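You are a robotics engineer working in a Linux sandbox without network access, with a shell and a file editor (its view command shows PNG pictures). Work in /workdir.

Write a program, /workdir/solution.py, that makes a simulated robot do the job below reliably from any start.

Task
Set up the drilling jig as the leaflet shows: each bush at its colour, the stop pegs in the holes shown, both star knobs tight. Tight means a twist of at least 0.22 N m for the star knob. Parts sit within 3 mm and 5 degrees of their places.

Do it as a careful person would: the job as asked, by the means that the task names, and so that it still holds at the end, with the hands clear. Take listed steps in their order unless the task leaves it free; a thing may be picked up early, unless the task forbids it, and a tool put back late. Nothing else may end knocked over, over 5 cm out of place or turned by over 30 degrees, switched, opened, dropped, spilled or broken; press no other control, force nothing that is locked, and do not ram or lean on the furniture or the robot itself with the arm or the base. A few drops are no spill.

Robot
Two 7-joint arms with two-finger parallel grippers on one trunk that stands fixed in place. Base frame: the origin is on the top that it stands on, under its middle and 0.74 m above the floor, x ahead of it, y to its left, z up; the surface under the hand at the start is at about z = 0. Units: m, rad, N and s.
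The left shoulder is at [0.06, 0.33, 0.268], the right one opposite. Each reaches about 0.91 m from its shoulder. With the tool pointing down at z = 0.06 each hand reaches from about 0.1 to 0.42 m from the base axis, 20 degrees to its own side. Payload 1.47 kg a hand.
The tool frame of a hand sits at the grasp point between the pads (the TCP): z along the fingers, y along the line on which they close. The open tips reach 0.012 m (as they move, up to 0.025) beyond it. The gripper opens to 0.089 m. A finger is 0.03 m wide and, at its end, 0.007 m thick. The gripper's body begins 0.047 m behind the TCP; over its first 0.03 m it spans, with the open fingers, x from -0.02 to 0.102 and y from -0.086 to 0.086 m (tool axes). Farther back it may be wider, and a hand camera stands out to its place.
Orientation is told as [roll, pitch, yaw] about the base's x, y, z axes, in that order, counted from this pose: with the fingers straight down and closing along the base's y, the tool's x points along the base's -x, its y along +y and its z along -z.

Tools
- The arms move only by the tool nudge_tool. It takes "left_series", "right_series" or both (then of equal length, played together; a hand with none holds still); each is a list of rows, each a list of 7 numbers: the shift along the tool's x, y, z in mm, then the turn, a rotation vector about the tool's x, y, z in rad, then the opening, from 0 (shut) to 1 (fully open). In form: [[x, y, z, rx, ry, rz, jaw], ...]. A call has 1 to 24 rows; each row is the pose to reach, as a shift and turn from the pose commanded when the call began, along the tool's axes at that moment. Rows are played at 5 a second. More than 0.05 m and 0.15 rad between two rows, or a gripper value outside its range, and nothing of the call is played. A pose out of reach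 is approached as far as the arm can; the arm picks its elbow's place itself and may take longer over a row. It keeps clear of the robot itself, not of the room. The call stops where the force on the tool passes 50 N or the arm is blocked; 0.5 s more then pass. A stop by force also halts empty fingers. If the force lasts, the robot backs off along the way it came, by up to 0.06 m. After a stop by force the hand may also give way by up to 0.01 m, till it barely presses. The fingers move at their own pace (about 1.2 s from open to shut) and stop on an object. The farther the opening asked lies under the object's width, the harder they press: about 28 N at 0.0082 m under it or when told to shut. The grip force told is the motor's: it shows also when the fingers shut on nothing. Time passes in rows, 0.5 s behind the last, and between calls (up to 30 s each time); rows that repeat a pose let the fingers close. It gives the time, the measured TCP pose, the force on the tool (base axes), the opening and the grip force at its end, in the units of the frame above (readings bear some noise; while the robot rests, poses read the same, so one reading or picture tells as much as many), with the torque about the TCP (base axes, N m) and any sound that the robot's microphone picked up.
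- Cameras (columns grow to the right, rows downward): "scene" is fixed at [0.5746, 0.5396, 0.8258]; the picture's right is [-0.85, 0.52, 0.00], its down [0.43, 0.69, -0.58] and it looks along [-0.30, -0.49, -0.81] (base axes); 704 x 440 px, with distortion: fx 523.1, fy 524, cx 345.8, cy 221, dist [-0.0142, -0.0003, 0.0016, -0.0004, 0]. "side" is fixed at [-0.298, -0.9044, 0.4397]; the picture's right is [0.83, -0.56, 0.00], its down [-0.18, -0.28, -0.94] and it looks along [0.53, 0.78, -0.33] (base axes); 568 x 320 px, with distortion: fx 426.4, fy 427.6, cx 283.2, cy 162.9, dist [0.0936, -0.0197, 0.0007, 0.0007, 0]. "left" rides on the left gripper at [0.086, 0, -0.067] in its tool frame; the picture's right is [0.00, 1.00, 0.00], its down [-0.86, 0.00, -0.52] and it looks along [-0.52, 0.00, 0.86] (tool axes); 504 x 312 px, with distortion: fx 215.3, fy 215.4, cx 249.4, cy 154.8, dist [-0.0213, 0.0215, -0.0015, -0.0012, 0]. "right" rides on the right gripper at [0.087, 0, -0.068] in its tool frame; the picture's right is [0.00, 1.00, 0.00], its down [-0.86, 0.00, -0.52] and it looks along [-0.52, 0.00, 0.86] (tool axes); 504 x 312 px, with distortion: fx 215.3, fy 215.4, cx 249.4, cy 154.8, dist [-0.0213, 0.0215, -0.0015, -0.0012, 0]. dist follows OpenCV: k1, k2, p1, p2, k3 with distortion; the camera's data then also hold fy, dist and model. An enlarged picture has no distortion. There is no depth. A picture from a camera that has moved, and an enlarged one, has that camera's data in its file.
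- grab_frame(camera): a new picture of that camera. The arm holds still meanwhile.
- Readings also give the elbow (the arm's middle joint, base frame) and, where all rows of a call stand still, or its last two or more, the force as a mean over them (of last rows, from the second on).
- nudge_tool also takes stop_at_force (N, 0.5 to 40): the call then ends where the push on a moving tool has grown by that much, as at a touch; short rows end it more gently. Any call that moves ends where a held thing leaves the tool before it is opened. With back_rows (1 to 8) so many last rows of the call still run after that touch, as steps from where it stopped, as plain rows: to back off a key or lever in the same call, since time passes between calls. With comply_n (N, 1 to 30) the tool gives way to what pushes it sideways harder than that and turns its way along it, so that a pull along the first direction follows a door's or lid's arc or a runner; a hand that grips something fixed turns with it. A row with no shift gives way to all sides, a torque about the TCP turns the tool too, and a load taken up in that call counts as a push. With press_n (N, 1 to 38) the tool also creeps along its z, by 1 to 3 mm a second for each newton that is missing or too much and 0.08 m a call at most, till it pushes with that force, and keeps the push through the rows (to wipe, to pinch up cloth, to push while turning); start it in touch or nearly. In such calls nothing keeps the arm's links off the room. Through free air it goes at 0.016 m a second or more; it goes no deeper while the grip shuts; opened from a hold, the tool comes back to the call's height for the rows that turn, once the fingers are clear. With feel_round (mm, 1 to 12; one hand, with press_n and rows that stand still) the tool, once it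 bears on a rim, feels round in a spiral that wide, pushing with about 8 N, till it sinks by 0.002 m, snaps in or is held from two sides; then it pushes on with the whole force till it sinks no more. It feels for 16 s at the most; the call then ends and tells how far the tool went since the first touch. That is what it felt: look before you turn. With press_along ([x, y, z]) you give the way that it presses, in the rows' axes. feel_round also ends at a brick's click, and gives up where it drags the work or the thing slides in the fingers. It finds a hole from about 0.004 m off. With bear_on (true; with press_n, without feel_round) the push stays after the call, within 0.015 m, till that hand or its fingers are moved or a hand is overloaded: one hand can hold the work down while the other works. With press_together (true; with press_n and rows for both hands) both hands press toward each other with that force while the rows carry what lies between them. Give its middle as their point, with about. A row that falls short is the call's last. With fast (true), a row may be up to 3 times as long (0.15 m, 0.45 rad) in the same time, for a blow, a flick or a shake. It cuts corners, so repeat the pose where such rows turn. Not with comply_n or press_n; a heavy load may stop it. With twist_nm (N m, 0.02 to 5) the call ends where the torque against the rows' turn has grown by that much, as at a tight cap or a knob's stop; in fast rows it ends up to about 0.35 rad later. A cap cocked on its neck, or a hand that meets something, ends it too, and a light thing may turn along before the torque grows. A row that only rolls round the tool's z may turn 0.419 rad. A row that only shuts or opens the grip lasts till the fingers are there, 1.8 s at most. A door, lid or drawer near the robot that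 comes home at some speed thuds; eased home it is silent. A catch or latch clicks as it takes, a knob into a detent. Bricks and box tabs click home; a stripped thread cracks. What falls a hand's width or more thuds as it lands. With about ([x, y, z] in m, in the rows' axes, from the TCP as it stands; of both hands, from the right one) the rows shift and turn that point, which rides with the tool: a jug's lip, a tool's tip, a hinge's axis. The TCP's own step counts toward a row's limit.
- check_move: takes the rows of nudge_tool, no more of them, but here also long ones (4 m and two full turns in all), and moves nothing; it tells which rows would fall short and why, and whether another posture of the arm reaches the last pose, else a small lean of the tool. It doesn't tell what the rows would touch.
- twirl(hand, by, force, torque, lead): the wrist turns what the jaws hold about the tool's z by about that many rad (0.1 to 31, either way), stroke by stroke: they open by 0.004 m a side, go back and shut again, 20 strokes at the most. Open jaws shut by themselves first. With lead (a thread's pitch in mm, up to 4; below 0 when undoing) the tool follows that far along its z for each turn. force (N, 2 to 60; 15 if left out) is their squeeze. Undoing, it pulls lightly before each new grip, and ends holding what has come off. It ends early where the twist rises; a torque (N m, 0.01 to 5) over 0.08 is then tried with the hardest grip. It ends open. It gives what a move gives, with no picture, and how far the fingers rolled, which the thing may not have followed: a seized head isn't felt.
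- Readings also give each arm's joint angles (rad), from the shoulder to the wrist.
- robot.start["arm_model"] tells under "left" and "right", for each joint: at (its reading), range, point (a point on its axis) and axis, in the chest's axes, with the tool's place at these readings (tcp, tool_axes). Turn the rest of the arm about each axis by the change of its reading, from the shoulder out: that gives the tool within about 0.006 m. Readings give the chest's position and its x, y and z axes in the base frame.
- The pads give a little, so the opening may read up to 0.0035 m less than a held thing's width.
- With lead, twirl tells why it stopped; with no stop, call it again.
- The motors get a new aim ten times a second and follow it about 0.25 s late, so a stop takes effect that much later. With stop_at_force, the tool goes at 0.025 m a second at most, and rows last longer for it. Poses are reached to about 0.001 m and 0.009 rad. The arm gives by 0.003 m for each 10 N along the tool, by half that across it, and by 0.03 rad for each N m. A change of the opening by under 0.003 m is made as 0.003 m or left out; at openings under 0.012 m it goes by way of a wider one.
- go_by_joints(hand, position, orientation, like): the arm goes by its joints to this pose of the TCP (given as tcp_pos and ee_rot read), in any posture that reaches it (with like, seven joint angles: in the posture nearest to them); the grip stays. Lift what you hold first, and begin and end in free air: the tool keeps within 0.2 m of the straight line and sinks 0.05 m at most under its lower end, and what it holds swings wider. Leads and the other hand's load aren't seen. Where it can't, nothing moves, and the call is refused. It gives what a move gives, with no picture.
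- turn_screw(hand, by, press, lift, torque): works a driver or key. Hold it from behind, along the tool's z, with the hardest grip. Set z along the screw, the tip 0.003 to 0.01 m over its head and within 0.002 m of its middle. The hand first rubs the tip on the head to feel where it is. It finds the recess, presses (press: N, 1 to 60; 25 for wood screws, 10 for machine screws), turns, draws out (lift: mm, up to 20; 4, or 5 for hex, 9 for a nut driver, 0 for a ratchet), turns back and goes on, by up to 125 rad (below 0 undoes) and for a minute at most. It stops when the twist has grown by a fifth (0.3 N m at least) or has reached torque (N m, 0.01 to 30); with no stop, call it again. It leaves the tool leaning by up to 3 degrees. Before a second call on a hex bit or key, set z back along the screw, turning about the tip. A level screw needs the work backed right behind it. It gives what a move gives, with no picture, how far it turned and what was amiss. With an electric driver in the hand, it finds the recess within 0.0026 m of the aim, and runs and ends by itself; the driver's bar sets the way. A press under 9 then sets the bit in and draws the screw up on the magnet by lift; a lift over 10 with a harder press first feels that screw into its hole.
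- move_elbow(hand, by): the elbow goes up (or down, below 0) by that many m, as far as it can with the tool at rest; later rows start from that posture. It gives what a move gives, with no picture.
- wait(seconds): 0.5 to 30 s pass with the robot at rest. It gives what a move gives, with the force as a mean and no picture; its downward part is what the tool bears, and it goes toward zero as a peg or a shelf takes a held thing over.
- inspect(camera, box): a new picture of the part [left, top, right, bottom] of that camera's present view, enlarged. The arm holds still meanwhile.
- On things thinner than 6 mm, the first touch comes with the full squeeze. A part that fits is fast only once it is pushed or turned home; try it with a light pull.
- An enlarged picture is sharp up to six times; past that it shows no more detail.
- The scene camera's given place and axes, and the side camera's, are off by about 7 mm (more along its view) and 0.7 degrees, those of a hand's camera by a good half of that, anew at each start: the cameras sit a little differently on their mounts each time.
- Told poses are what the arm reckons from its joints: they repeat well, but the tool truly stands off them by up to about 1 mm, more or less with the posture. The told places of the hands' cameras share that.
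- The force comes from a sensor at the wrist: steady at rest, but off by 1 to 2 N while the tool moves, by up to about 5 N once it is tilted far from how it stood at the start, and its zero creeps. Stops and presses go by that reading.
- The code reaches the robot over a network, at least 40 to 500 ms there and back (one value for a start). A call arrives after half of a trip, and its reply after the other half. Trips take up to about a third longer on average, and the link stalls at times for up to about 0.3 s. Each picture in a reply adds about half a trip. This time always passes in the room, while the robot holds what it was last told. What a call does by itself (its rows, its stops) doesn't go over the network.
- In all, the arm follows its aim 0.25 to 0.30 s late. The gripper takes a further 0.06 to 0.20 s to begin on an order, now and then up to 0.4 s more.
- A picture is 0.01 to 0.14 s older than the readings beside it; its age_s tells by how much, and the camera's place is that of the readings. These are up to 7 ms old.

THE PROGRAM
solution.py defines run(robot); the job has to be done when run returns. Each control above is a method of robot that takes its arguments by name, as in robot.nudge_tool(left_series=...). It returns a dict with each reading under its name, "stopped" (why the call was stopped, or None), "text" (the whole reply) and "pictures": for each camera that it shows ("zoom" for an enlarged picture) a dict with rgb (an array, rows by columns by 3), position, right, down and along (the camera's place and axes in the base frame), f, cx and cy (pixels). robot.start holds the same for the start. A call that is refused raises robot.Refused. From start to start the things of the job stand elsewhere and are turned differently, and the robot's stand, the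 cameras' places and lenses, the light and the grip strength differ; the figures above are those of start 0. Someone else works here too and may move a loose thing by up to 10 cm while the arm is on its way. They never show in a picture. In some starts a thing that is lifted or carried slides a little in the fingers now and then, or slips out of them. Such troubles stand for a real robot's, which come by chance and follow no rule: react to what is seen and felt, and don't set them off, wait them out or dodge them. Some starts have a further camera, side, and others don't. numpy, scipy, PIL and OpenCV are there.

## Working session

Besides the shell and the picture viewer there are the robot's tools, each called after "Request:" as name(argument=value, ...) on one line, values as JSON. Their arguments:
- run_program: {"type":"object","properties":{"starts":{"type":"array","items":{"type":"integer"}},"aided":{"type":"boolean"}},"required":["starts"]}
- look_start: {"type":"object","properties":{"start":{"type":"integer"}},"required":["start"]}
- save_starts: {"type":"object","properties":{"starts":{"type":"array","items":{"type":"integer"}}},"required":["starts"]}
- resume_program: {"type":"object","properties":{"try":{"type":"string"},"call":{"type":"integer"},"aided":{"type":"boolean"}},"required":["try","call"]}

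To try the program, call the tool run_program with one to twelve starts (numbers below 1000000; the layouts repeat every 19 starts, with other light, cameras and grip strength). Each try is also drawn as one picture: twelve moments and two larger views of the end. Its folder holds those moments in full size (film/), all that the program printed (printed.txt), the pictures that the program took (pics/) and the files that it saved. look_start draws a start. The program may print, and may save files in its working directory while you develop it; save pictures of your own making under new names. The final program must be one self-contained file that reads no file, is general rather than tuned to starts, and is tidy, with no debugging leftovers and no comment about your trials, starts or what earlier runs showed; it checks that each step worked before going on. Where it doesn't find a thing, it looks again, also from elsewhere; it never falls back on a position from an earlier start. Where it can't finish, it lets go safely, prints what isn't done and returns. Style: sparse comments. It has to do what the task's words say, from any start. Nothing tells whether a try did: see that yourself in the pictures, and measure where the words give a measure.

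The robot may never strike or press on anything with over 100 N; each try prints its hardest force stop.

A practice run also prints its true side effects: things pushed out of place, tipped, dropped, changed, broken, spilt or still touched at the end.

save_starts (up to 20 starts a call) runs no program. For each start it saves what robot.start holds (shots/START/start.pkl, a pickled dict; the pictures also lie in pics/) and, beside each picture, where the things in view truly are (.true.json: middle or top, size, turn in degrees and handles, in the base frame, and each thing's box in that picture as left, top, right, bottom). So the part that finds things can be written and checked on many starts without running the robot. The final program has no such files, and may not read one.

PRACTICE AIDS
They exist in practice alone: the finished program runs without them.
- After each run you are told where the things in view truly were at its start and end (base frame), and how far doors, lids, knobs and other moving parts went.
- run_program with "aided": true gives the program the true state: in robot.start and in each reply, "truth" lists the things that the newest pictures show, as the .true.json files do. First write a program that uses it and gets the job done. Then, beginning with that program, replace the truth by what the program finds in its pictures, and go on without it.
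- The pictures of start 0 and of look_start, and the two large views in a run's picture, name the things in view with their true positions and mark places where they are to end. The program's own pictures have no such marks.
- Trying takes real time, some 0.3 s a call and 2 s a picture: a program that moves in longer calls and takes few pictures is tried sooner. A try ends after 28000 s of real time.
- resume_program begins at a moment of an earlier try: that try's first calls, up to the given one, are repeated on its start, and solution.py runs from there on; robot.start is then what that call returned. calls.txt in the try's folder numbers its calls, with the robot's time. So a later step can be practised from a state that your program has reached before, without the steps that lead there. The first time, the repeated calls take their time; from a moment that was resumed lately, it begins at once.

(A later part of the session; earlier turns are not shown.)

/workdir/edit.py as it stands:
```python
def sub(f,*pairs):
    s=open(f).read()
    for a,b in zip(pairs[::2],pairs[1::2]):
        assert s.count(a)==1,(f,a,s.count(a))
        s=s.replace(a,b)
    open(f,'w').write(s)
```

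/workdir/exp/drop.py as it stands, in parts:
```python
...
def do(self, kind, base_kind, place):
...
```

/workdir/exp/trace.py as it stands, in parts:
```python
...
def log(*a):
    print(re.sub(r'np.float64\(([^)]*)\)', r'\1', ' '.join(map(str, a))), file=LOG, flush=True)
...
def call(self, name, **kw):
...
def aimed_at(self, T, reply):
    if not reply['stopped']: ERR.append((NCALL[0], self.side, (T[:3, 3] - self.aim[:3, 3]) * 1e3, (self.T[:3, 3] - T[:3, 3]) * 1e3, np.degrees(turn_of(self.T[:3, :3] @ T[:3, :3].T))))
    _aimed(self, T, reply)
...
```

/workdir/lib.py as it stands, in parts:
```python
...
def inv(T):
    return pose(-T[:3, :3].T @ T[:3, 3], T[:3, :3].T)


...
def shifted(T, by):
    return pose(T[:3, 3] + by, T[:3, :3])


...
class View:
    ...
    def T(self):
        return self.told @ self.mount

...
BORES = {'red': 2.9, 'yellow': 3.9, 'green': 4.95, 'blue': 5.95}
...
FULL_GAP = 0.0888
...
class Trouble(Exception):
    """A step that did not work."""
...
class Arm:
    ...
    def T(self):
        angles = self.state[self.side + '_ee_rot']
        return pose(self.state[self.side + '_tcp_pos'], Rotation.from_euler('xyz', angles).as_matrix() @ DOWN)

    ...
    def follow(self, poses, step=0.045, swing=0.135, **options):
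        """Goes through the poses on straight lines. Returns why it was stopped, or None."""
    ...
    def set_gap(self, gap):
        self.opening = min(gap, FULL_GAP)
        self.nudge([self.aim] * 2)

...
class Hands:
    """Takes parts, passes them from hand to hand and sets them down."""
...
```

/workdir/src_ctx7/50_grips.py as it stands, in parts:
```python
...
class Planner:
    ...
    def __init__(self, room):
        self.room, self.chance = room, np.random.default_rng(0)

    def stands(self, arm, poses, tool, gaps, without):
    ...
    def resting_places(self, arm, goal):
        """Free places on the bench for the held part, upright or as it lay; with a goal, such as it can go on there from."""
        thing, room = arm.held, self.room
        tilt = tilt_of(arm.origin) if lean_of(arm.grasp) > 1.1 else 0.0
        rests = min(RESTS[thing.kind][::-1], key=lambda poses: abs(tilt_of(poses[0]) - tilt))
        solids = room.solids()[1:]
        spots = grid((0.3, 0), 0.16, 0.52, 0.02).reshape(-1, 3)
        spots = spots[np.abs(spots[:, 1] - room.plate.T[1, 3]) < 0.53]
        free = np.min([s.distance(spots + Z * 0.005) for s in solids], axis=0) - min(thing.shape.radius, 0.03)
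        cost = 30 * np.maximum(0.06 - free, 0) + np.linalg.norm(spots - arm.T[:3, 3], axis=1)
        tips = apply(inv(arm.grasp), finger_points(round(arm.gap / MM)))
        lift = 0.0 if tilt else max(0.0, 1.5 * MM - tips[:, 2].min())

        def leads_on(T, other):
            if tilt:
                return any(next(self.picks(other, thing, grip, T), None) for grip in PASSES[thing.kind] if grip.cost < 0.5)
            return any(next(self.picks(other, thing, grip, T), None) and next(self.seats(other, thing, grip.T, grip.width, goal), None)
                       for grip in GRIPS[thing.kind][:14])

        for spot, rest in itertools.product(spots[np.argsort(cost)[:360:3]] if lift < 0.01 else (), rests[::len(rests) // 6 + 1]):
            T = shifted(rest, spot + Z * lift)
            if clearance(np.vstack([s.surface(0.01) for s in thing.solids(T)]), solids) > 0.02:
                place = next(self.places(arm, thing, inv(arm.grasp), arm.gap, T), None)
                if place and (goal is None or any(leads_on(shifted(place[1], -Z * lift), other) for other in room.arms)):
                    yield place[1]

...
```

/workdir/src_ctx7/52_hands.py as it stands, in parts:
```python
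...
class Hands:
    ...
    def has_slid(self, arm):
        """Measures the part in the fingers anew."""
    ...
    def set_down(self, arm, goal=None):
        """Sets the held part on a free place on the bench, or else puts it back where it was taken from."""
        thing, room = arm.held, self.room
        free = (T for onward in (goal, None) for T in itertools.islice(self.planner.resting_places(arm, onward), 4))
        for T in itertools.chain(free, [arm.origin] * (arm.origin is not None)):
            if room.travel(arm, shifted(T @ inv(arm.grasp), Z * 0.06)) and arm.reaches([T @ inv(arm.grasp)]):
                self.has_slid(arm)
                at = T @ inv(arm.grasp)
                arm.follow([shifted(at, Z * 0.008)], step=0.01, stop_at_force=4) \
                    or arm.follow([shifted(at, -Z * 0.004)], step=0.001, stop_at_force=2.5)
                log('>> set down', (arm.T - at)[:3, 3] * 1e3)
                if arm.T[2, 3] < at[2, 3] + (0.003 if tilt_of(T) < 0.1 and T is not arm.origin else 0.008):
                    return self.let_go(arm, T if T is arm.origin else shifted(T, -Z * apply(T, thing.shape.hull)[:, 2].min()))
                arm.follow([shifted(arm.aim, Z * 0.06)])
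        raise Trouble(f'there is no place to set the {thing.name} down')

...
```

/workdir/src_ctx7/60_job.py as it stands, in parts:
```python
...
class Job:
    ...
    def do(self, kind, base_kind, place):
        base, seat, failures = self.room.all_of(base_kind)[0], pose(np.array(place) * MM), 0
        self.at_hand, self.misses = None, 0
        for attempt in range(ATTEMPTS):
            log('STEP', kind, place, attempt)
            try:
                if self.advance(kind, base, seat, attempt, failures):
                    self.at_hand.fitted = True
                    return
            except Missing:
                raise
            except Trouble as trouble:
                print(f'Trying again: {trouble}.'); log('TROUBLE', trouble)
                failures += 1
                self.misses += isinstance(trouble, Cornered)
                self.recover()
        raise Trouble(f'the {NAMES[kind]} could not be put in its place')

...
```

```bash
cd /workdir && for r in 024_start176 024_start179 024_start180 020_start119 021_start141; do echo == $r; grep -B3 -A2 "refused" runs/$r/log.txt | cut -c1-170; done; echo; grep -B2 "refused" runs/022_start163/log.txt | grep -v refused | cut -c1-150 | head -30
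```

```text
== 024_start176
>> seen fence 0.86 0.68 [-0.302  0.036  0.135] 0.4 -0.0
STEP riser (10, 100, 18.0) 0
plans riser 11 0.17 r g0.00 lean0.00 gap50 r0.485 tw0.6 | 0.17 r g0.00 lean0.00 gap50 r0.485 tw-0.9 | 0.40 r g0.23 lean0.00 gap50 r0.479 tw0.7
   !! refused go_by_joints go_by_joints was refused: it found no way there; nothing moved
   #144 r go_by_joints 1.5s t=300.0 0  p [149.1 147.1 149.9] F [ 0.4  0.1 -0.2] gap 48.1 q [ 1.29  0.14  0.1   2.1  -0.02  0.9   0.94] 
   #145 r nudge_tool 0.6s t=301.1 2  p [149.9 146.8 104.2] F [ 0.2 -0.3 -0.4] gap 48.1 
== 024_start179
   #480 l nudge_tool 1.6s t=1090.2 3 {'stop_at_force': 35} p [ 284.3 -168.3   53.7] F [-2.1  0.4  1.7] gap 21.1 
   #481 l nudge_tool 1.0s t=1091.3 2  p [ 249.9 -163.7   73.2] F [-1.9  0.4  1.7] gap 21.1 
   #483 l nudge_tool 1.1s t=1092.8 2  p [ 249.9 -163.   149.8] F [-2.2  0.6  1.4] gap 21.1 
   !! refused go_by_joints go_by_joints was refused: it found no way there; nothing moved
   !! refused go_by_joints go_by_joints was refused: it found no way there; nothing moved
   #484 l go_by_joints 5.0s t=1097.9 0  p [315.8 139.9 144.1] F [0.5 0.3 1.1] gap 21.1 q [ 0.76 -0.25  0.01  2.54 -0.23  1.04 -0.67] 
   #486 l picture 108 bring.has_slid zoom 3.3
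== 024_start180
      tried knob 0.29 0.12 [  2.922 339.527  18.5  ] 0
      tried washer 0.36 0.36 [ -4.358 332.522  23.25 ] 0
      tried washer 0.35 0.0 [  6.098 328.596   1.25 ] 0
   !! refused go_by_joints go_by_joints was refused: it found no way there; nothing moved
   #93 l go_by_joints 2.0s t=165.1 0  p [191.8 313.2 136.3] F [0.  0.2 0. ] gap 88.8 q [ 0.22 -1.04  0.    3.03 -0.05  1.4  -0.22] 
   #94 l picture 38 pursue.examine zoom 3.0
== 020_start119
>> seen fence 0.86 0.7 [ 0.031  0.05  -0.075] 0.3 0.2
STEP riser (10, 100, 18.0) 0
plans riser 11 0.17 r g0.00 lean0.00 gap50 r0.486 tw0.6 | 0.17 r g0.00 lean0.00 gap50 r0.486 tw-0.9 | 0.41 r g0.23 lean0.00 gap50 r0.492 tw0.6
   !! refused go_by_joints go_by_joints was refused: it found no way there; nothing moved
   #182 r go_by_joints 1.2s t=321.2 0  p [148.8 147.7 149.3] F [ 1.2 -0.8 -0.3] gap 48.1 q [ 1.26  0.15  0.14  2.1  -0.03  0.9   0.94] 
   #183 r nudge_tool 0.5s t=322.4 2  p [149.9 147.4 105.1] F [ 0.9 -0.4 -0.1] gap 48.1 
== 021_start141
   #435 l nudge_tool 2.8s t=1012.8 3 {'stop_at_force': 35} p [ 285.  -168.7   51.1] F [-1.8  0.5  2.7] gap 21.2 
   #436 l nudge_tool 2.7s t=1014.1 3  p [ 251.  -164.9   71.1] F [-1.8  0.3  2.5] gap 21.2 
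   #438 l nudge_tool 1.9s t=1015.7 2  p [ 251.2 -164.   150.1] F [-2.   0.3  2.4] gap 21.2 
   !! refused go_by_joints go_by_joints was refused: it found no way there; nothing moved
   !! refused go_by_joints go_by_joints was refused: it found no way there; nothing moved
   !! refused go_by_joints go_by_joints was refused: it found no way there; nothing moved
   #439 l go_by_joints 7.2s t=1021.2 0  p [316.3 138.9 144.9] F [1.1 0.1 0. ] gap 21.2 q [ 0.74 -0.24  0.02  2.53 -0.23  1.06 -0.65] 
   #441 l picture 93 bring.has_slid zoom 3.1

   #242 r go_by_joints 2.3s t=370.3 0  p [ 84.6 135.5 340.3] F [-0.8  0.3  0.1] gap 48.0 q [ 1.42 -0.04  0.1   1.77  0.    1.42  0.01] 
   #243 r nudge_tool 1.0s t=371.5 6  p [ 85.7 135.2 258.7] F [-0.8  0.5 -0.6] gap 48.0 q [ 1.4  -0.03  0.11  1.99  0.    1.19  0.01] right hand out of
--
   #254 r go_by_joints 2.1s t=389.9 0  p [ 84.5 135.6 339.5] F [-0.8 -0.1 -0.5] gap 48.0 q [ 1.47 -0.04  0.05  1.76  0.    1.42  0.01] 
   #255 r nudge_tool 1.1s t=391.1 6  p [ 85.4 135.3 260.1] F [-0.5  0.2 -0.3] gap 48.0 q [ 1.45 -0.03  0.07  1.98  0.    1.19  0.01] right hand out of
--
   #270 r go_by_joints 2.1s t=413.8 0  p [ 84.  135.4 339.4] F [-0.1  0.1 -0.5] gap 48.0 q [ 1.42 -0.04  0.1   1.77  0.    1.42  0.01] 
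   #271 r nudge_tool 1.0s t=415.0 6  p [ 85.  135.3 260.7] F [-0.8  0.  -0.8] gap 48.0 q [ 1.4  -0.03  0.12  1.98  0.    1.19  0.01] right hand out of
--
   #659 r nudge_tool 1.6s t=905.3 3  p [194.6 -70.4  86.3] F [ 0.1 -0.3 -1. ] gap 21.2 
   #661 r nudge_tool 1.4s t=906.5 2  p [194.5 -70.5 149.7] F [-0.2  0.1 -0.9] gap 21.2 
   #663 r nudge_tool 1.0s t=907.6 1  p [194.6 -70.3 149.6] F [ 0.1 -0.6 -1. ] gap 21.2 
   #665 r nudge_tool 0.9s t=908.7 1  p [194.6 -70.3 149.6] F [-0.1 -0.6 -0.8] gap 21.2 
   #667 r nudge_tool 0.9s t=909.7 1  p [194.6 -70.3 149.6] F [-0.2 -0.4 -1.2] gap 21.2 
   #669 r nudge_tool 0.9s t=910.7 1  p [194.6 -70.3 149.6] F [-0.3 -0.5 -1.1] gap 21.2 
   #671 r nudge_tool 0.9s t=911.7 1  p [194.6 -70.3 149.6] F [-0.2 -0.9 -0.8] gap 21.2 
   #673 r nudge_tool 0.9s t=912.6 1  p [194.6 -70.3 149.6] F [-0.2 -0.5 -1.1] gap 21.2 
   #675 r nudge_tool 0.9s t=913.6 1  p [194.6 -70.3 149.6] F [-0.4 -0.4 -0.9] gap 21.2 
--
   #686 r nudge_tool 4.3s t=927.0 8 {'stop_at_force': 25} p [218.8 -78.8 168.7] F [ 0.  -0.4 -1.4] gap 21.2 
STEP red (0, 54, 0.5) 7
```

```bash
cd /workdir && cat > ed.py <<'E'
from edit import sub
sub('src/50_grips.py','''        self.room, self.chance = room, np.random.default_rng(0)
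''','''        self.room, self.chance, self.used_spots = room, np.random.default_rng(0), []
''','''        cost = 30 * np.maximum(0.06 - free, 0) + np.linalg.norm(spots - arm.T[:3, 3], axis=1)
''','''        cost = 30 * np.maximum(0.06 - free, 0) + np.linalg.norm(spots - arm.T[:3, 3], axis=1)
        for point, radius in [(a.base, 0.22) for a in room.arms] + [(spot, 0.09) for spot in self.used_spots]:
            cost += 0.5 * (np.linalg.norm((spots - point)[:, :2], axis=1) < radius)
''')
sub('src/52_hands.py','''                self.has_slid(arm)
                at = T @ inv(arm.grasp)
''','''                self.planner.used_spots.append(T[:3, 3])
                self.has_slid(arm)
                at = T @ inv(arm.grasp)
''')
sub('src/60_job.py','''        self.at_hand, self.misses = None, 0
        for attempt''','''        self.at_hand, self.misses, self.hands.planner.used_spots = None, 0, []
        for attempt''')
E
python3 ed.py && ./mk && cat t35.py && cat exp/drop.py; for r in 172 180 184 171 179; do echo == $r; ./ev.sh 024_start$r | grep -B6 "STEP.* 1$" | cut -c1-130; done
```

```text
2223 solution.py
from dv import *
import time,collections
G={'fence':(32,0,5),'riser':(10,100,18),'bar':(10,0,48),'washer':(10,100,62),'knob':(10,100,64.5),'peg':(-42,80,4),**dict.fromkeys(BORES,(10,54,48.5))}
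rng=np.random.default_rng(int(sys.argv[1])); stat=collections.defaultdict(lambda:[0,0,0.]); t00=time.time()
runs=['021_start%d'%s for s in (133,136,139,140,141,142,143,145,147,150)]
cases=[('peg',2),('peg',1),('blue',2),('blue',1),('blue',0),('knob',0),('knob',1),('knob',2),('riser',0),('riser',1),('washer',1),('fence',0),('fence',1)]
while time.time()-t00<float(sys.argv[2]):
  run=rng.choice(runs); room,E=room_of(run,None); P=Planner(room)
  for kind,st in cases:
    sol=room.solids()[1:]
    while True:
        T=flat_pose(rng.uniform(.1,.6),room.plate.T[1,3]+rng.uniform(-.4,.4),0,rng.uniform(0,6.3))@RESTS[kind][st][0]
        th=Thing(kind,T); pts=np.vstack([s.surface(0.004) for s in th.solids()]); c=clearance(pts,sol)
        if 0<c<0.004 and (T[0,3]<room.leaflet[0,3]+0.02 or abs(T[1,3]-room.leaflet[1,3])>0.21) and min(np.linalg.norm(T[:2,3]-a.base[:2]) for a in room.arms)>0.11: break
    room.things.append(th); goal=room.plate.T@pose(np.array(G[kind])*MM); t=time.time(); pp=P.plans(th,goal,0); dt=time.time()-t
    s=stat[kind,st]; s[0]+=1; s[1]+=not pp; s[2]=max(s[2],dt)
    if not pp:
        near=[('leaflet',room.card()),('pole',POLE),('base',room.bases),('fix',room.fixtures())]+[(t.kind,t.solids()) for t in room.things[:-1]]
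        print('none',run[-3:],kind,st,(th.middle*1e3).round(),round(np.degrees(yaw_of(level_axes(T)))),[(n,round(clearance(pts,x)*1e3)) for n,x in near if clearance(pts,x)<0.025],flush=True)
    room.things.pop()
for k,s in stat.items(): print(k,s[0],'none',s[1],'tmax %.1f'%s[2])
_bring = Fitter.bring; DROPPED = set(); RNG = []
def bring(self, arm, base, seat):
    room, thing = self.room, arm.held
    if not RNG: RNG.append(np.random.default_rng(int(room.arms[0].lens['rgb'].sum())))
    rng = RNG[0]; key = (thing.kind, tuple(seat[:3, 3]))
    if key not in DROPPED:
        DROPPED.add(key)
        if rng.random() < (0.3 if thing.kind in BORES else 0.5):
            way = ((base.T @ seat)[:3, 3] - arm.T[:3, 3]) * [1, 1, 0]
            for _ in range(5):
                T = shifted(arm.aim, way * rng.uniform(0, 1) - unit(way) * 0.05); T[2, 3] = rng.uniform(0.14, 0.18)
                if room.travel(arm, T) and room.line_is_clear(T, shifted(T, unit(way) * 0.1), room.hand_points(arm), room.solids()):
                    poses = [shifted(arm.aim, unit(way) * d) for d in (0.03, 0.07, 0.1)]
                    rows = arm.rows(poses); k = arm.side + '_series'
                    for r in rows[k]: r[6] = min(1.0, (arm.width + 0.02) / FULL_GAP)
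                    arm.aimed_at(poses[-1], arm.call('nudge_tool', **rows)); arm.opening = 0.0; arm.set_gap(0.0)
                    log('DROPPED', thing.kind, 'from', T[:3, 3] * 1e3, unit(way))
                    raise Trouble('dropped for practice')
    return _bring(self, arm, base, seat)
Fitter.bring = bring
def screw_down(self, arm, goal):
    arm.held.tight = True; arm.width = 0.04
    self.let_go(arm, pose(goal[:3, 3] + Z * 0.008, turn(Z * yaw_of(arm.T @ arm.grasp))))
Fitter.screw_down = screw_down
_settle = Fitter.settle
Fitter.settle = lambda self, arm, thing, base, goal: True if thing.kind == 'knob' and thing.tight else _settle(self, arm, thing, base, goal)
_do = Job.do; ATTEMPTS = 9
def do(self, kind, base_kind, place):
    try:
        _do(self, kind, base_kind, place); log('RESULT ok', kind)
    except Trouble as t:
        log('RESULT FAILED', kind, t)
        if kind in ('riser', 'bar'): raise
        self.clear_hands()
        if isinstance(t, Missing): COUNTS[kind] -= 1
        elif self.at_hand in self.room.things: self.at_hand.fitted = True
Job.do = do
_note = Eyes.note
def note(self, thing):
    _note(self, thing)
    tr = [(np.round(np.array(t['centre']) * 1e3).tolist(), t['tilt']) for t in SHOTS[-1]['truth'] or [] if TNAMES.get(t['name'], (0,))[0] == thing.kind]
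    log('      truth', tr)
Eyes.note = note
== 172
>> twirl the twist at the wrist rose to the torque asked for 1.1 [-0.077  0.645 -0.063]
>> twirl the twist at the wrist rose to the torque asked for 0.367 [-0.456  0.362 -0.065]
>> seen knob 0.81 0.94 [ 0.05  -0.027  0.911] 0.3 56.8
STEP knob (10, -100, 64.5) 0
plans knob 1 3.36 r g1.53 lean0.45 gap49 r0.109 tw0.3
>> set down [ 0.08  -0.466 -0.014]
STEP knob (10, -100, 64.5) 1
--
>> seen yellow 0.83 0.96 [-0.106 -0.066  6.958] 0.4 -0.0
>> pressed yellow -0.1 [-0.177 -0.629 -0.059]
>> seen yellow 0.86 0.96 [ 0.052 -0.059  0.253] 0.3 0.0
STEP green (0, -18, 0.5) 0
plans green 21 3.63 r g1.80 lean0.90 gap36 r0.352 tw0.1
>> set down [ 0.345  0.077 -0.332]
STEP green (0, -18, 0.5) 1
== 180
>> probe fence [ 0.242 -0.072 -0.45 ] depth 13.4
>> in fence [ 0.242 -0.072 -0.35 ] -0.4
>> seen fence 0.8 0.57 [-0.137 -0.022 -0.344] 0.4 0.0
STEP riser (10, 100, 18.0) 0
plans riser 10 1.47 l g0.90 lean0.45 gap50 r0.117 tw0.2
>> set down [ 0.441  0.448 -0.428]
STEP riser (10, 100, 18.0) 1
plans riser 12 0.07 l g0.00 lean0.00 gap50 r0.260 tw1.4
>> probe riser [ 0.43   0.046 -0.36 ] depth 55.4
>> in riser [ 0.33   0.146 -0.36 ] -0.4
>> seen riser 0.88 0.56 [-0.129 -0.06  -0.576] 0.7 0.4
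STEP riser (10, -100, 18.0) 0
plans riser 6 0.02 l g0.00 lean0.00 gap50 r0.358 tw-0.3
STEP riser (10, -100, 18.0) 1
--
>> twirl the twist at the wrist rose to the torque asked for 0.698 [ 0.21  -0.02  -0.276]
>> twirl the twist at the wrist rose to the torque asked for 0.157 [ 0.425 -0.251 -1.175]
>> seen knob 0.88 0.94 [-0.045  0.278  1.309] 1.1 -14.3
STEP knob (10, -100, 64.5) 0
plans knob 12 2.58 r g0.83 lean0.30 gap49 r0.140 tw0.3
>> set down [-0.308  0.08   0.653]
STEP knob (10, -100, 64.5) 1
--
>> seen green 0.7 0.96 [-0.289 -0.348  6.92 ] 1.3 -0.0
>> pressed green -0.9 [-0.274 -0.821 -0.859]
>> seen green 0.76 0.96 [0.056 0.118 0.714] 0.4 -0.0
STEP blue (0, -54, 0.5) 0
plans blue 15 0.35 r g0.23 lean0.00 gap36 r0.449 tw-2.0
TROUBLE the fingers missed the blue bush
STEP blue (0, -54, 0.5) 1
== 184
>> probe fence [ 0.215  0.153 -0.311] depth 13.3
>> in fence [ 0.115  0.253 -0.311] -0.3
>> seen fence 0.86 0.57 [-0.203 -0.171 -0.127] 0.5 -0.0
STEP riser (10, 100, 18.0) 0
plans riser 40 0.32 l g0.23 lean0.00 gap50 r0.428 tw-0.2
TROUBLE the fingers missed the riser block
STEP riser (10, 100, 18.0) 1
--
>> probe washer [ 0.305 -0.519  5.74 ] depth 5.3
>> in washer [ 0.305 -0.519  5.84 ] 5.7
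>> seen washer 0.56 0.91 [0.022 0.006 1.079] 0.2 0.0
STEP knob (10, 100, 64.5) 0
plans knob 65 2.34 l g0.53 lean0.15 gap49 r0.388 tw0.4
>> set down [-0.305 -0.469  0.094]
STEP knob (10, 100, 64.5) 1
--
>> twirl the twist at the wrist rose to the torque asked for 0.698 [ 0.025  0.022 -3.787]
>> twirl the twist at the wrist rose to the torque asked for 0.0 [-0.048 -0.004 -3.887]
>> seen knob 0.85 0.93 [-0.154  0.229  0.839] 0.9 53.3
STEP knob (10, -100, 64.5) 0
plans knob 52 2.21 r g0.53 lean0.15 gap49 r0.177 tw-0.4
>> set down [0.499 0.742 0.122]
STEP knob (10, -100, 64.5) 1
== 171
>> probe fence [-0.421  0.339  0.37 ] depth 12.6
>> in fence [-0.621  0.239  0.87 ] 0.4
>> seen fence 0.8 0.55 [-0.302  0.184 -0.26 ] 0.8 0.1
STEP riser (10, 100, 18.0) 0
plans riser 23 0.36 l g0.00 lean0.00 gap50 r0.358 tw-1.3
TROUBLE the fingers missed the riser block
STEP riser (10, 100, 18.0) 1
--
>> probe washer [-0.523 -0.015  4.603] depth 6.4
>> in washer [-0.523 -0.115  4.803] 4.6
>> seen washer 0.9 0.92 [0.042 0.018 1.027] 0.1 0.0
STEP knob (10, 100, 64.5) 0
plans knob 10 2.73 r g0.90 lean0.45 gap49 r0.116 tw0.1
>> set down [-0.178  0.109  0.549]
STEP knob (10, 100, 64.5) 1
== 179
>> probe fence [0.063 0.201 1.537] depth 11.5
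>> in fence [-0.037  0.301  1.737] 1.5
>> seen fence 0.85 0.6 [-0.266  0.019  0.087] 0.6 -0.1
STEP riser (10, 100, 18.0) 0
plans riser 23 0.94 r g0.23 lean0.00 gap50 r0.629 tw-1.7
TROUBLE the fingers met something on their way to the riser block
STEP riser (10, 100, 18.0) 1
--
>> twirl the twist at the wrist rose to the torque asked for 0.698 [ 0.182 -0.003 -1.185]
>> twirl the twist at the wrist rose to the torque asked for 0.0 [-0.055 -0.19  -1.186]
>> seen knob 0.87 0.94 [-0.026 -0.01   0.684] 0.3 46.0
STEP knob (10, -100, 64.5) 0
plans knob 36 2.35 r g0.60 lean0.30 gap49 r0.150 tw-0.3
>> set down [0.012 0.346 0.193]
STEP knob (10, -100, 64.5) 1
--
>> seen green 0.6 0.96 [ 0.447 -0.458  7.711] 2.0 0.0
>> pressed green 0.6 [ 0.272 -0.906  0.641]
>> seen green 0.8 0.96 [0.166 0.066 1.174] 0.5 -0.0
STEP blue (0, -54, 0.5) 0
plans blue 8 0.03 r g0.00 lean0.00 gap36 r0.315 tw0.0
TROUBLE the right arm was stopped on its way: stopped (right hand): the held thing left the tool; the commanded pose is now the me
STEP blue (0, -54, 0.5) 1
```

```bash
cd /workdir && cat > ed.py <<'E'
from edit import sub
sub('exp/drop.py','''def bring(self, arm, base, seat):
    room, thing = self.room, arm.held
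    if not RNG: RNG.append(np.random.default_rng(int(room.arms[0].lens['rgb'].sum())))
    rng = RNG[0]; key = (thing.kind, tuple(seat[:3, 3]))
    if key not in DROPPED:
        DROPPED.add(key)
        if rng.random() < (0.3 if thing.kind in BORES else 0.5):
''','''FATE = {}
_lift = Hands.lift
def lift(self, arm):
    thing = arm.held
    if FATE.get('now') == 'low':
        FATE['now'] = None; h = RNG[0].uniform(0.008, 0.06)
        arm.follow([shifted(arm.aim, Z * h)], step=0.01)
        poses = [shifted(arm.aim, Z * d) for d in (0.01, 0.02, 0.03, 0.04)]
        rows = arm.rows(poses); k = arm.side + '_series'
        for r in rows[k]: r[6] = min(1.0, (arm.width + 0.008) / FULL_GAP)
        arm.aimed_at(poses[-1], arm.call('nudge_tool', **rows)); arm.set_gap(arm.width - 0.011)
        log('DROPPED low', thing.kind, round(h * 1e3))
        raise Trouble('dropped for practice')
    _lift(self, arm)
Hands.lift = lift
def bring(self, arm, base, seat):
    room, thing = self.room, arm.held
    rng = RNG[0]
    if FATE.get('now') == 'high':
        FATE['now'] = None
        if True:
''','''def do(self, kind, base_kind, place):
    try:
''','''def do(self, kind, base_kind, place):
    if not RNG: RNG.append(np.random.default_rng(int(self.room.arms[0].lens['rgb'].sum())))
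    p = {'washer': 0.75, 'bar': 0.6, 'fence': 0.5, 'riser': 0.3, 'knob': 0.45, 'peg': 0.35}.get(kind, 0.25)
    FATE['now'] = None if RNG[0].random() > p else 'low' if RNG[0].random() < 0.5 else 'high'
    try:
''',"ATTEMPTS = 9","ATTEMPTS = 12")
E
python3 ed.py && ./mk exp/trace.py exp/drop.py
```

```text
2355 solution.py
```

Request:
run_program(starts=[191,207,195,199,192,196,201,205], aided=true)

```text
start 191: the program ran to its end; ended at 1139 s after 665 calls; force stops 0; side effects: none; picture: runs/025_start191/film.png
truly, at the start (base frame, m): pinned fence middle [0.361, -0.116, 0.009], turned 104.0 degrees; red drill bush middle [0.216, -0.32, 0.013], turned -106.0 degrees; yellow drill bush middle [0.209, -0.175, 0.013], turned 61.0 degrees; green drill bush middle [0.393, -0.382, 0.01], turned 76.0 degrees; blue drill bush middle [0.24, -0.226, 0.013], turned -179.0 degrees; guide bar middle [0.298, 0.298, 0.027], turned -91.0 degrees; riser block middle [0.16, 0.258, 0.015], turned 119.0 degrees; wide washer middle [0.215, 0.392, 0.023], turned -84.0 degrees; brass stop peg middle [0.2, -0.492, 0.016], turned -174.0 degrees; riser block middle [0.112, 0.012, 0.015], turned 78.0 degrees; wide washer middle [0.22, 0.344, 0.023], turned -84.0 degrees; brass stop peg middle [0.227, -0.448, 0.016], turned -68.0 degrees; star knob middle [0.104, -0.116, 0.013], turned 169.0 degrees; star knob middle [0.117, -0.404, 0.013], turned 89.0 degrees; leaflet middle [0.519, -0.024, 0.133], turned -88.0 degrees; bar rest middle [0.298, 0.298, 0.01], turned -91.0 degrees
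truly, at the end (base frame, m): 
Trying again: dropped for practice.
Trying again: the fingers missed the riser block.
Trying again: dropped for practice.
Trying again: dropped for practice.
Stopped: a guide bar was not found.
Not done: guide bar, washer, washer, star knob, star knob, red bush, yellow bush, green bush, blue bush, stop peg, stop peg

start 207: the program ran to its end; ended at 909 s after 556 calls; force stops 0; side effects: none; picture: runs/025_start207/film.png
truly, at the start (base frame, m): pinned fence middle [0.484, -0.054, 0.009], turned 96.0 degrees; red drill bush middle [0.352, -0.15, 0.013], turned -176.0 degrees; yellow drill bush middle [0.241, 0.019, 0.013], turned 31.0 degrees; green drill bush middle [0.398, -0.175, 0.022], turned -90.0 degrees; blue drill bush middle [0.317, -0.01, 0.013], turned -159.0 degrees; guide bar middle [0.417, 0.406, 0.027], turned -64.0 degrees; riser block middle [0.462, 0.172, 0.015], turned 176.0 degrees; wide washer middle [0.194, 0.532, 0.023], turned -59.0 degrees; brass stop peg middle [0.246, -0.244, 0.016], turned -39.0 degrees; riser block middle [0.146, 0.16, 0.015], turned 131.0 degrees; wide washer middle [0.219, 0.491, 0.023], turned -59.0 degrees; brass stop peg middle [0.335, -0.249, 0.016], turned 129.0 degrees; star knob middle [0.145, 0.067, 0.013], turned 106.0 degrees; star knob middle [0.174, -0.161, 0.013], turned -15.0 degrees; bush holder middle [0.422, -0.155, 0.011], turned -90.0 degrees; leaflet middle [0.609, 0.102, 0.133], turned -91.0 degrees
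truly, at the end (base frame, m): pinned fence middle [0.387, 0.15, 0.024], turned -90.0 degrees; red drill bush middle [0.352, -0.15, 0.013], turned -176.0 degrees; yellow drill bush middle [0.241, 0.019, 0.013], turned 31.0 degrees; green drill bush middle [0.398, -0.175, 0.022], turned -90.0 degrees; blue drill bush middle [0.317, -0.01, 0.013], turned -159.0 degrees; guide bar middle [0.455, 0.299, 0.024], turned -73.0 degrees; riser block middle [0.365, 0.25, 0.033], turned -180.0 degrees; wide washer middle [0.194, 0.532, 0.023], turned -59.0 degrees; brass stop peg middle [0.246, -0.244, 0.016], turned -39.0 degrees; riser block middle [0.365, 0.051, 0.033], turned -90.0 degrees; wide washer middle [0.219, 0.491, 0.023], turned -59.0 degrees; brass stop peg middle [0.335, -0.249, 0.016], turned 129.0 degrees; star knob middle [0.145, 0.067, 0.013], turned 106.0 degrees; star knob middle [0.174, -0.161, 0.013], turned -15.0 degrees
Trying again: dropped for practice.
Stopped: a guide bar was not found.
Not done: guide bar, washer, washer, star knob, star knob, red bush, yellow bush, green bush, blue bush, stop peg, stop peg

start 195: the program ran to its end; ended at 1510 s after 978 calls; force stops 0; side effects: none; picture: runs/025_start195/film.png
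truly, at the start (base frame, m): pinned fence middle [0.531, -0.34, 0.023], turned 138.0 degrees; red drill bush middle [0.418, -0.341, 0.022], turned -93.0 degrees; yellow drill bush middle [0.471, -0.116, 0.013], turned -155.0 degrees; green drill bush middle [0.271, -0.306, 0.013], turned 146.0 degrees; blue drill bush middle [0.42, -0.301, 0.022], turned -93.0 degrees; guide bar middle [0.423, 0.217, 0.027], turned -117.0 degrees; riser block middle [0.227, -0.233, 0.015], turned -157.0 degrees; wide washer middle [0.293, 0.227, 0.023], turned -96.0 degrees; brass stop peg middle [0.309, -0.375, 0.016], turned 15.0 degrees; riser block middle [0.15, 0.147, 0.015], turned 117.0 degrees; wide washer middle [0.288, 0.179, 0.023], turned -96.0 degrees; brass stop peg middle [0.4, -0.566, 0.016], turned 14.0 degrees; star knob middle [0.169, -0.108, 0.013], turned -50.0 degrees; star knob middle [0.273, -0.437, 0.013], turned 53.0 degrees; bush holder middle [0.441, -0.363, 0.011], turned -93.0 degrees; leaflet middle [0.629, -0.045, 0.133], turned -90.0 degrees
truly, at the end (base frame, m): pinned fence middle [0.387, -0.05, 0.024], turned -90.0 degrees; red drill bush middle [0.365, 0.004, 0.062], turned -62.0 degrees; yellow drill bush middle [0.365, -0.032, 0.062], turned -109.0 degrees; green drill bush middle [0.365, -0.068, 0.062], turned -140.0 degrees; blue drill bush middle [0.365, -0.104, 0.062], turned -19.0 degrees; guide bar middle [0.365, -0.05, 0.055], turned -90.0 degrees; riser block middle [0.365, -0.15, 0.033], turned -90.0 degrees; wide washer middle [0.364, -0.15, 0.063], turned 122.0 degrees; brass stop peg middle [0.313, 0.03, 0.02], turned 51.0 degrees; riser block middle [0.365, 0.05, 0.033], turned -180.0 degrees; wide washer middle [0.364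, 0.05, 0.063], turned -12.0 degrees; brass stop peg middle [0.313, -0.09, 0.02], turned 32.0 degrees; star knob middle [0.365, 0.05, 0.084], turned -46.0 degrees; star knob middle [0.365, -0.15, 0.084], turned 14.0 degrees
Trying again: dropped for practice.
Trying again: dropped for practice.
Trying again: dropped for practice.
Trying again: the fingers missed the star knob.
Trying again: dropped for practice.
Trying again: dropped for practice.
Trying again: dropped for practice.
The jig is set up.

start 199: the program ran to its end; ended at 2514 s after 2019 calls; force stops 0; side effects: none; picture: runs/025_start199/film.png
truly, at the start (base frame, m): pinned fence middle [0.35, -0.205, 0.028], turned -90.0 degrees; red drill bush middle [0.298, -0.185, 0.022], turned -90.0 degrees; yellow drill bush middle [0.35, -0.011, 0.013], turned 166.0 degrees; green drill bush middle [0.493, -0.222, 0.013], turned -99.0 degrees; blue drill bush middle [0.476, -0.15, 0.013], turned -48.0 degrees; guide bar middle [0.29, 0.363, 0.027], turned -80.0 degrees; riser block middle [0.109, 0.074, 0.015], turned 4.0 degrees; wide washer middle [0.155, 0.368, 0.023], turned -73.0 degrees; brass stop peg middle [0.159, -0.29, 0.016], turned -94.0 degrees; riser block middle [0.135, 0.247, 0.015], turned -36.0 degrees; wide washer middle [0.169, 0.322, 0.023], turned -73.0 degrees; brass stop peg middle [0.24, -0.198, 0.016], turned 117.0 degrees; star knob middle [0.219, -0.121, 0.013], turned 94.0 degrees; star knob middle [0.158, -0.244, 0.013], turned 180.0 degrees; leaflet middle [0.486, 0.13, 0.133], turned -89.0 degrees; bush holder middle [0.322, -0.205, 0.011], turned -90.0 degrees
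truly, at the end (base frame, m): pinned fence middle [0.287, 0.1, 0.024], turned -90.0 degrees; red drill bush middle [0.265, 0.154, 0.062], turned -45.0 degrees; yellow drill bush middle [0.265, 0.118, 0.062], turned -90.0 degrees; green drill bush middle [0.265, 0.082, 0.062], turned -38.0 degrees; blue drill bush middle [0.265, 0.046, 0.062], turned 132.0 degrees; guide bar middle [0.265, 0.1, 0.055], turned -90.0 degrees; riser block middle [0.265, 0.0, 0.033], turned 90.0 degrees; wide washer middle [0.154, 0.368, 0.023], turned -82.0 degrees; brass stop peg middle [0.213, 0.06, 0.02], turned 15.0 degrees; riser block middle [0.265, 0.2, 0.033], turned -180.0 degrees; wide washer middle [0.265, 0.2, 0.063], turned -100.0 degrees; brass stop peg middle [0.213, 0.18, 0.02], turned -45.0 degrees; star knob middle [0.265, 0.2, 0.084], turned 74.0 degrees; star knob middle [0.265, 0.0, 0.084], turned -166.0 degrees
Trying again: dropped for practice.
Trying again: dropped for practice.
Trying again: no grip on the riser block can be reached.
Trying again: no grip on the riser block can be reached.
Trying again: the riser block had to be drawn into the open.
Trying again: dropped for practice.
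Trying again: no grip on the guide bar can be reached.
Trying again: dropped for practice.
Trying again: dropped for practice.
Trying again: there is no place to set the washer down.
Trying again: there is no place to set the washer down.
Trying again: there is no place to set the washer down.
Trying again: there is no place to set the washer down.
Trying again: there is no place to set the washer down.
Trying again: there is no place to set the washer down.
Trying again: there is no place to set the washer down.
Trying again: there is no place to set the washer down.
Trying again: there is no place to set the washer down.
Trying again: there is no place to set the washer down.
Trying again: there is no place to set the washer down.
Trying again: the fingers missed the star knob.
Trying again: the stop peg could not be lifted.
Trying again: the stop peg could not be lifted.
The jig is set up.

start 192: the program ran to its end; ended at 2839 s after 1742 calls; force stops 0; side effects: none; picture: runs/025_start192/film.png
truly, at the start (base frame, m): pinned fence middle [0.479, -0.336, 0.019], turned -85.0 degrees; red drill bush middle [0.398, -0.435, 0.022], turned -90.0 degrees; yellow drill bush middle [0.346, -0.332, 0.013], turned -51.0 degrees; green drill bush middle [0.562, -0.381, 0.013], turned -173.0 degrees; blue drill bush middle [0.455, -0.205, 0.013], turned -143.0 degrees; guide bar middle [0.461, 0.12, 0.027], turned -89.0 degrees; riser block middle [0.141, 0.214, 0.015], turned 175.0 degrees; wide washer middle [0.168, 0.128, 0.023], turned -92.0 degrees; brass stop peg middle [0.294, -0.573, 0.016], turned -177.0 degrees; riser block middle [0.146, -0.136, 0.015], turned -111.0 degrees; wide washer middle [0.167, 0.08, 0.023], turned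 -92.0 degrees; brass stop peg middle [0.559, -0.475, 0.016], turned 46.0 degrees; star knob middle [0.23, -0.295, 0.013], turned -46.0 degrees; star knob middle [0.266, -0.47, 0.013], turned -43.0 degrees; leaflet middle [0.611, -0.133, 0.133], turned -90.0 degrees; bar rest middle [0.461, 0.12, 0.01], turned -89.0 degrees
truly, at the end (base frame, m): pinned fence middle [0.387, -0.15, 0.024], turned -90.0 degrees; red drill bush middle [0.366, -0.096, 0.062], turned 0.0 degrees; yellow drill bush middle [0.366, -0.132, 0.062], turned 114.0 degrees; green drill bush middle [0.366, -0.168, 0.062], turned 120.0 degrees; blue drill bush middle [0.366, -0.204, 0.062], turned -158.0 degrees; guide bar middle [0.365, -0.15, 0.055], turned -90.0 degrees; riser block middle [0.366, -0.25, 0.033], turned 178.0 degrees; wide washer middle [0.365, -0.05, 0.063], turned -112.0 degrees; brass stop peg middle [0.313, -0.07, 0.02], turned -121.0 degrees; riser block middle [0.365, -0.051, 0.033], turned 0.0 degrees; wide washer middle [0.365, -0.25, 0.063], turned -40.0 degrees; brass stop peg middle [0.313, -0.19, 0.02], turned -94.0 degrees; star knob middle [0.365, -0.05, 0.084], turned -166.0 degrees; star knob middle [0.365, -0.25, 0.084], turned -106.0 degrees
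Trying again: dropped for practice.
Trying again: the fingers missed the riser block.
Trying again: dropped for practice.
Trying again: dropped for practice.
Trying again: dropped for practice.
Trying again: dropped for practice.
Trying again: the washer is no longer where it was.
Trying again: the washer is no longer where it was.
Trying again: the washer is no longer where it was.
Trying again: the left arm was stopped on its way: stopped (left hand): the held thing left the tool; the commanded pose is now the measured one.
Trying again: dropped for practice.
Trying again: dropped for practice.
Trying again: no grip on the green bush can be reached.
Trying again: no grip on the green bush can be reached.
Trying again: the green bush had to be drawn into the open.
Trying again: the right arm was stopped on its way: stopped in row 3 (right hand): the held thing left the tool; the commanded pose is now the measured one.
The jig is set up.

start 196: the program ran to its end; ended at 1329 s after 936 calls; force stops 0; side effects: none; picture: runs/025_start196/film.png
truly, at the start (base frame, m): pinned fence middle [0.155, -0.16, 0.019], turned -55.0 degrees; red drill bush middle [0.357, -0.119, 0.013], turned -171.0 degrees; yellow drill bush middle [0.218, 0.016, 0.013], turned 79.0 degrees; green drill bush middle [0.332, -0.035, 0.013], turned 127.0 degrees; blue drill bush middle [0.425, -0.004, 0.013], turned -55.0 degrees; guide bar middle [0.404, 0.463, 0.027], turned -94.0 degrees; riser block middle [0.485, 0.412, 0.015], turned 79.0 degrees; wide washer middle [0.19, 0.49, 0.023], turned -118.0 degrees; brass stop peg middle [0.349, -0.203, 0.016], turned 139.0 degrees; riser block middle [0.189, 0.219, 0.015], turned -85.0 degrees; wide washer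 middle [0.168, 0.447, 0.023], turned -118.0 degrees; brass stop peg middle [0.35, -0.266, 0.016], turned -69.0 degrees; star knob middle [0.14, -0.023, 0.013], turned -167.0 degrees; star knob middle [0.278, -0.175, 0.013], turned 176.0 degrees; leaflet middle [0.614, 0.125, 0.133], turned -87.0 degrees; bush holder middle [0.422, -0.155, 0.011], turned -90.0 degrees
truly, at the end (base frame, m): pinned fence middle [0.387, 0.15, 0.024], turned -90.0 degrees; red drill bush middle [0.365, 0.204, 0.062], turned 114.0 degrees; yellow drill bush middle [0.365, 0.168, 0.062], turned 63.0 degrees; green drill bush middle [0.365, 0.132, 0.062], turned 112.0 degrees; blue drill bush middle [0.365, 0.095, 0.062], turned -56.0 degrees; guide bar middle [0.365, 0.15, 0.055], turned -90.0 degrees; riser block middle [0.365, 0.049, 0.033], turned 0.0 degrees; wide washer middle [0.365, 0.049, 0.063], turned 157.0 degrees; brass stop peg middle [0.313, 0.23, 0.02], turned -15.0 degrees; riser block middle [0.366, 0.25, 0.033], turned 0.0 degrees; wide washer middle [0.365, 0.249, 0.063], turned -146.0 degrees; brass stop peg middle [0.313, 0.11, 0.02], turned -89.0 degrees; star knob middle [0.365, 0.25, 0.084], turned -166.0 degrees; star knob middle [0.365, 0.05, 0.084], turned -106.0 degrees
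Trying again: dropped for practice.
Trying again: dropped for practice.
Trying again: dropped for practice.
Trying again: dropped for practice.
Trying again: dropped for practice.
Trying again: dropped for practice.
The jig is set up.

start 201: the program crashed; ended at 630 s after 427 calls; force stops 0; side effects: none; picture: runs/025_start201/film.png
truly, at the start (base frame, m): pinned fence middle [0.196, -0.267, 0.019], turned 136.0 degrees; red drill bush middle [0.582, -0.347, 0.013], turned -73.0 degrees; yellow drill bush middle [0.461, -0.161, 0.013], turned 34.0 degrees; green drill bush middle [0.398, -0.375, 0.022], turned -90.0 degrees; blue drill bush middle [0.398, -0.295, 0.022], turned -90.0 degrees; guide bar middle [0.448, 0.26, 0.027], turned -73.0 degrees; riser block middle [0.146, 0.205, 0.015], turned 99.0 degrees; brass stop peg middle [0.607, -0.406, 0.016], turned -13.0 degrees; riser block middle [0.241, 0.002, 0.015], turned 3.0 degrees; wide washer middle [0.314, 0.29, 0.023], turned -107.0 degrees; brass stop peg middle [0.552, -0.446, 0.016], turned 147.0 degrees; star knob middle [0.224, -0.169, 0.013], turned 18.0 degrees; star knob middle [0.329, -0.362, 0.013], turned -148.0 degrees; leaflet middle [0.597, -0.102, 0.133], turned -91.0 degrees; bush holder middle [0.422, -0.355, 0.011], turned -90.0 degrees; bar rest middle [0.448, 0.26, 0.01], turned -73.0 degrees
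truly, at the end (base frame, m): pinned fence middle [0.387, -0.05, 0.024], turned 90.0 degrees; red drill bush middle [0.582, -0.347, 0.013], turned -73.0 degrees; yellow drill bush middle [0.461, -0.161, 0.013], turned 34.0 degrees; green drill bush middle [0.398, -0.375, 0.022], turned -90.0 degrees; blue drill bush middle [0.398, -0.295, 0.022], turned -90.0 degrees; guide bar middle [0.365, -0.05, 0.055], turned -90.0 degrees; riser block middle [0.365, -0.15, 0.033], turned 89.0 degrees; wide washer middle [0.296, 0.103, 0.001], turned -91.0 degrees; brass stop peg middle [0.607, -0.406, 0.016], turned -13.0 degrees; riser block middle [0.365, 0.05, 0.033], turned 0.0 degrees; wide washer middle [0.366, 0.05, 0.063], turned -136.0 degrees; brass stop peg middle [0.552, -0.446, 0.016], turned 147.0 degrees; star knob middle [0.224, -0.169, 0.013], turned 18.0 degrees; star knob middle [0.329, -0.362, 0.013], turned -148.0 degrees; washer holder middle [0.321, 0.313, 0.013], turned -107.0 degrees; bar rest middle [0.448, 0.26, 0.01], turned -73.0 degrees
Trying again: dropped for practice.
Trying again: the fingers missed the riser block.
Trying again: dropped for practice.
Trying again: dropped for practice.
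Traceback (most recent call last):
  File "solution.py", line 2291, in run
    _run(robot)
    ~~~~^^^^^^^
  File "solution.py", line 2220, in run
    part()
    ~~~~^^
  File "solution.py", line 2201, in work
    self.do(*step)
    ~~~~~~~^^^^^^^
  File "solution.py", line 2342, in do
    _do(self, kind, base_kind, place); log('RESULT ok', kind)
    ~~~^^^^^^^^^^^^^^^^^^^^^^^^^^^^^^
  File "solution.py", line 2185, in do
    if self.advance(kind, base, seat, attempt, failures):
       ~~~~~~~~~~~~^^^^^^^^^^^^^^^^^^^^^^^^^^^^^^^^^^^^^
  File "solution.py", line 2144, in advance
    arm = hands.pick(self.at_hand, goal, 0.25 * max(failures - 1, attempt - 3, 0))
  File "solution.py", line 1692, in pick
    self.close_on(arm, thing, at, grip.width, gap, thing.kind == 'washer' and clearance(tips, solids) < 0)
    ~~~~~~~~~~~~~^^^^^^^^^^^^^^^^^^^^^^^^^^^^^^^^^^^^^^^^^^^^^^^^^^^^^^^^^^^^^^^^^^^^^^^^^^^^^^^^^^^^^^^^^
  File "solution.py", line 1717, in close_on
    arm.follow([shifted(arm.aim, Z * 6 * MM)] * shallow)
               ~~~~~~~~~~~~~~~~~~~~~~~~~~~~~~~^~~~~~~~~
TypeError: can't multiply sequence by non-int of type 'numpy.bool'

start 205: the program ran to its end; ended at 1343 s after 825 calls; force stops 0; side effects: none; picture: runs/025_start205/film.png
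truly, at the start (base frame, m): pinned fence middle [0.192, -0.277, 0.019], turned 133.0 degrees; red drill bush middle [0.347, -0.309, 0.013], turned -178.0 degrees; yellow drill bush middle [0.464, -0.175, 0.013], turned 141.0 degrees; green drill bush middle [0.398, -0.398, 0.022], turned -90.0 degrees; blue drill bush middle [0.49, -0.1, 0.013], turned -145.0 degrees; guide bar middle [0.374, 0.199, 0.027], turned -82.0 degrees; riser block middle [0.454, 0.06, 0.015], turned -55.0 degrees; wide washer middle [0.294, 0.302, 0.023], turned -92.0 degrees; brass stop peg middle [0.266, -0.437, 0.016], turned -155.0 degrees; riser block middle [0.119, 0.221, 0.015], turned -124.0 degrees; wide washer middle [0.293, 0.254, 0.023], turned -92.0 degrees; brass stop peg middle [0.234, -0.49, 0.016], turned 143.0 degrees; star knob middle [0.217, -0.107, 0.013], turned 98.0 degrees; star knob middle [0.292, -0.313, 0.013], turned 135.0 degrees; leaflet middle [0.624, -0.067, 0.133], turned -89.0 degrees; bar rest middle [0.374, 0.199, 0.01], turned -82.0 degrees
truly, at the end (base frame, m): pinned fence middle [0.387, -0.05, 0.024], turned -90.0 degrees; red drill bush middle [0.365, 0.005, 0.062], turned -104.0 degrees; yellow drill bush middle [0.365, -0.031, 0.062], turned -178.0 degrees; green drill bush middle [0.365, -0.067, 0.062], turned 1.0 degrees; blue drill bush middle [0.365, -0.103, 0.062], turned -130.0 degrees; guide bar middle [0.365, -0.05, 0.055], turned -90.0 degrees; riser block middle [0.366, 0.05, 0.033], turned 0.0 degrees; wide washer middle [0.365, -0.149, 0.063], turned -156.0 degrees; brass stop peg middle [0.313, 0.03, 0.02], turned 68.0 degrees; riser block middle [0.365, -0.15, 0.033], turned -180.0 degrees; wide washer middle [0.365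, 0.05, 0.063], turned -130.0 degrees; brass stop peg middle [0.313, -0.09, 0.02], turned 177.0 degrees; star knob middle [0.365, 0.05, 0.084], turned 14.0 degrees; star knob middle [0.365, -0.15, 0.084], turned 134.0 degrees
Trying again: dropped for practice.
Trying again: dropped for practice.
Trying again: dropped for practice.
Trying again: dropped for practice.
Trying again: dropped for practice.
The jig is set up.
```

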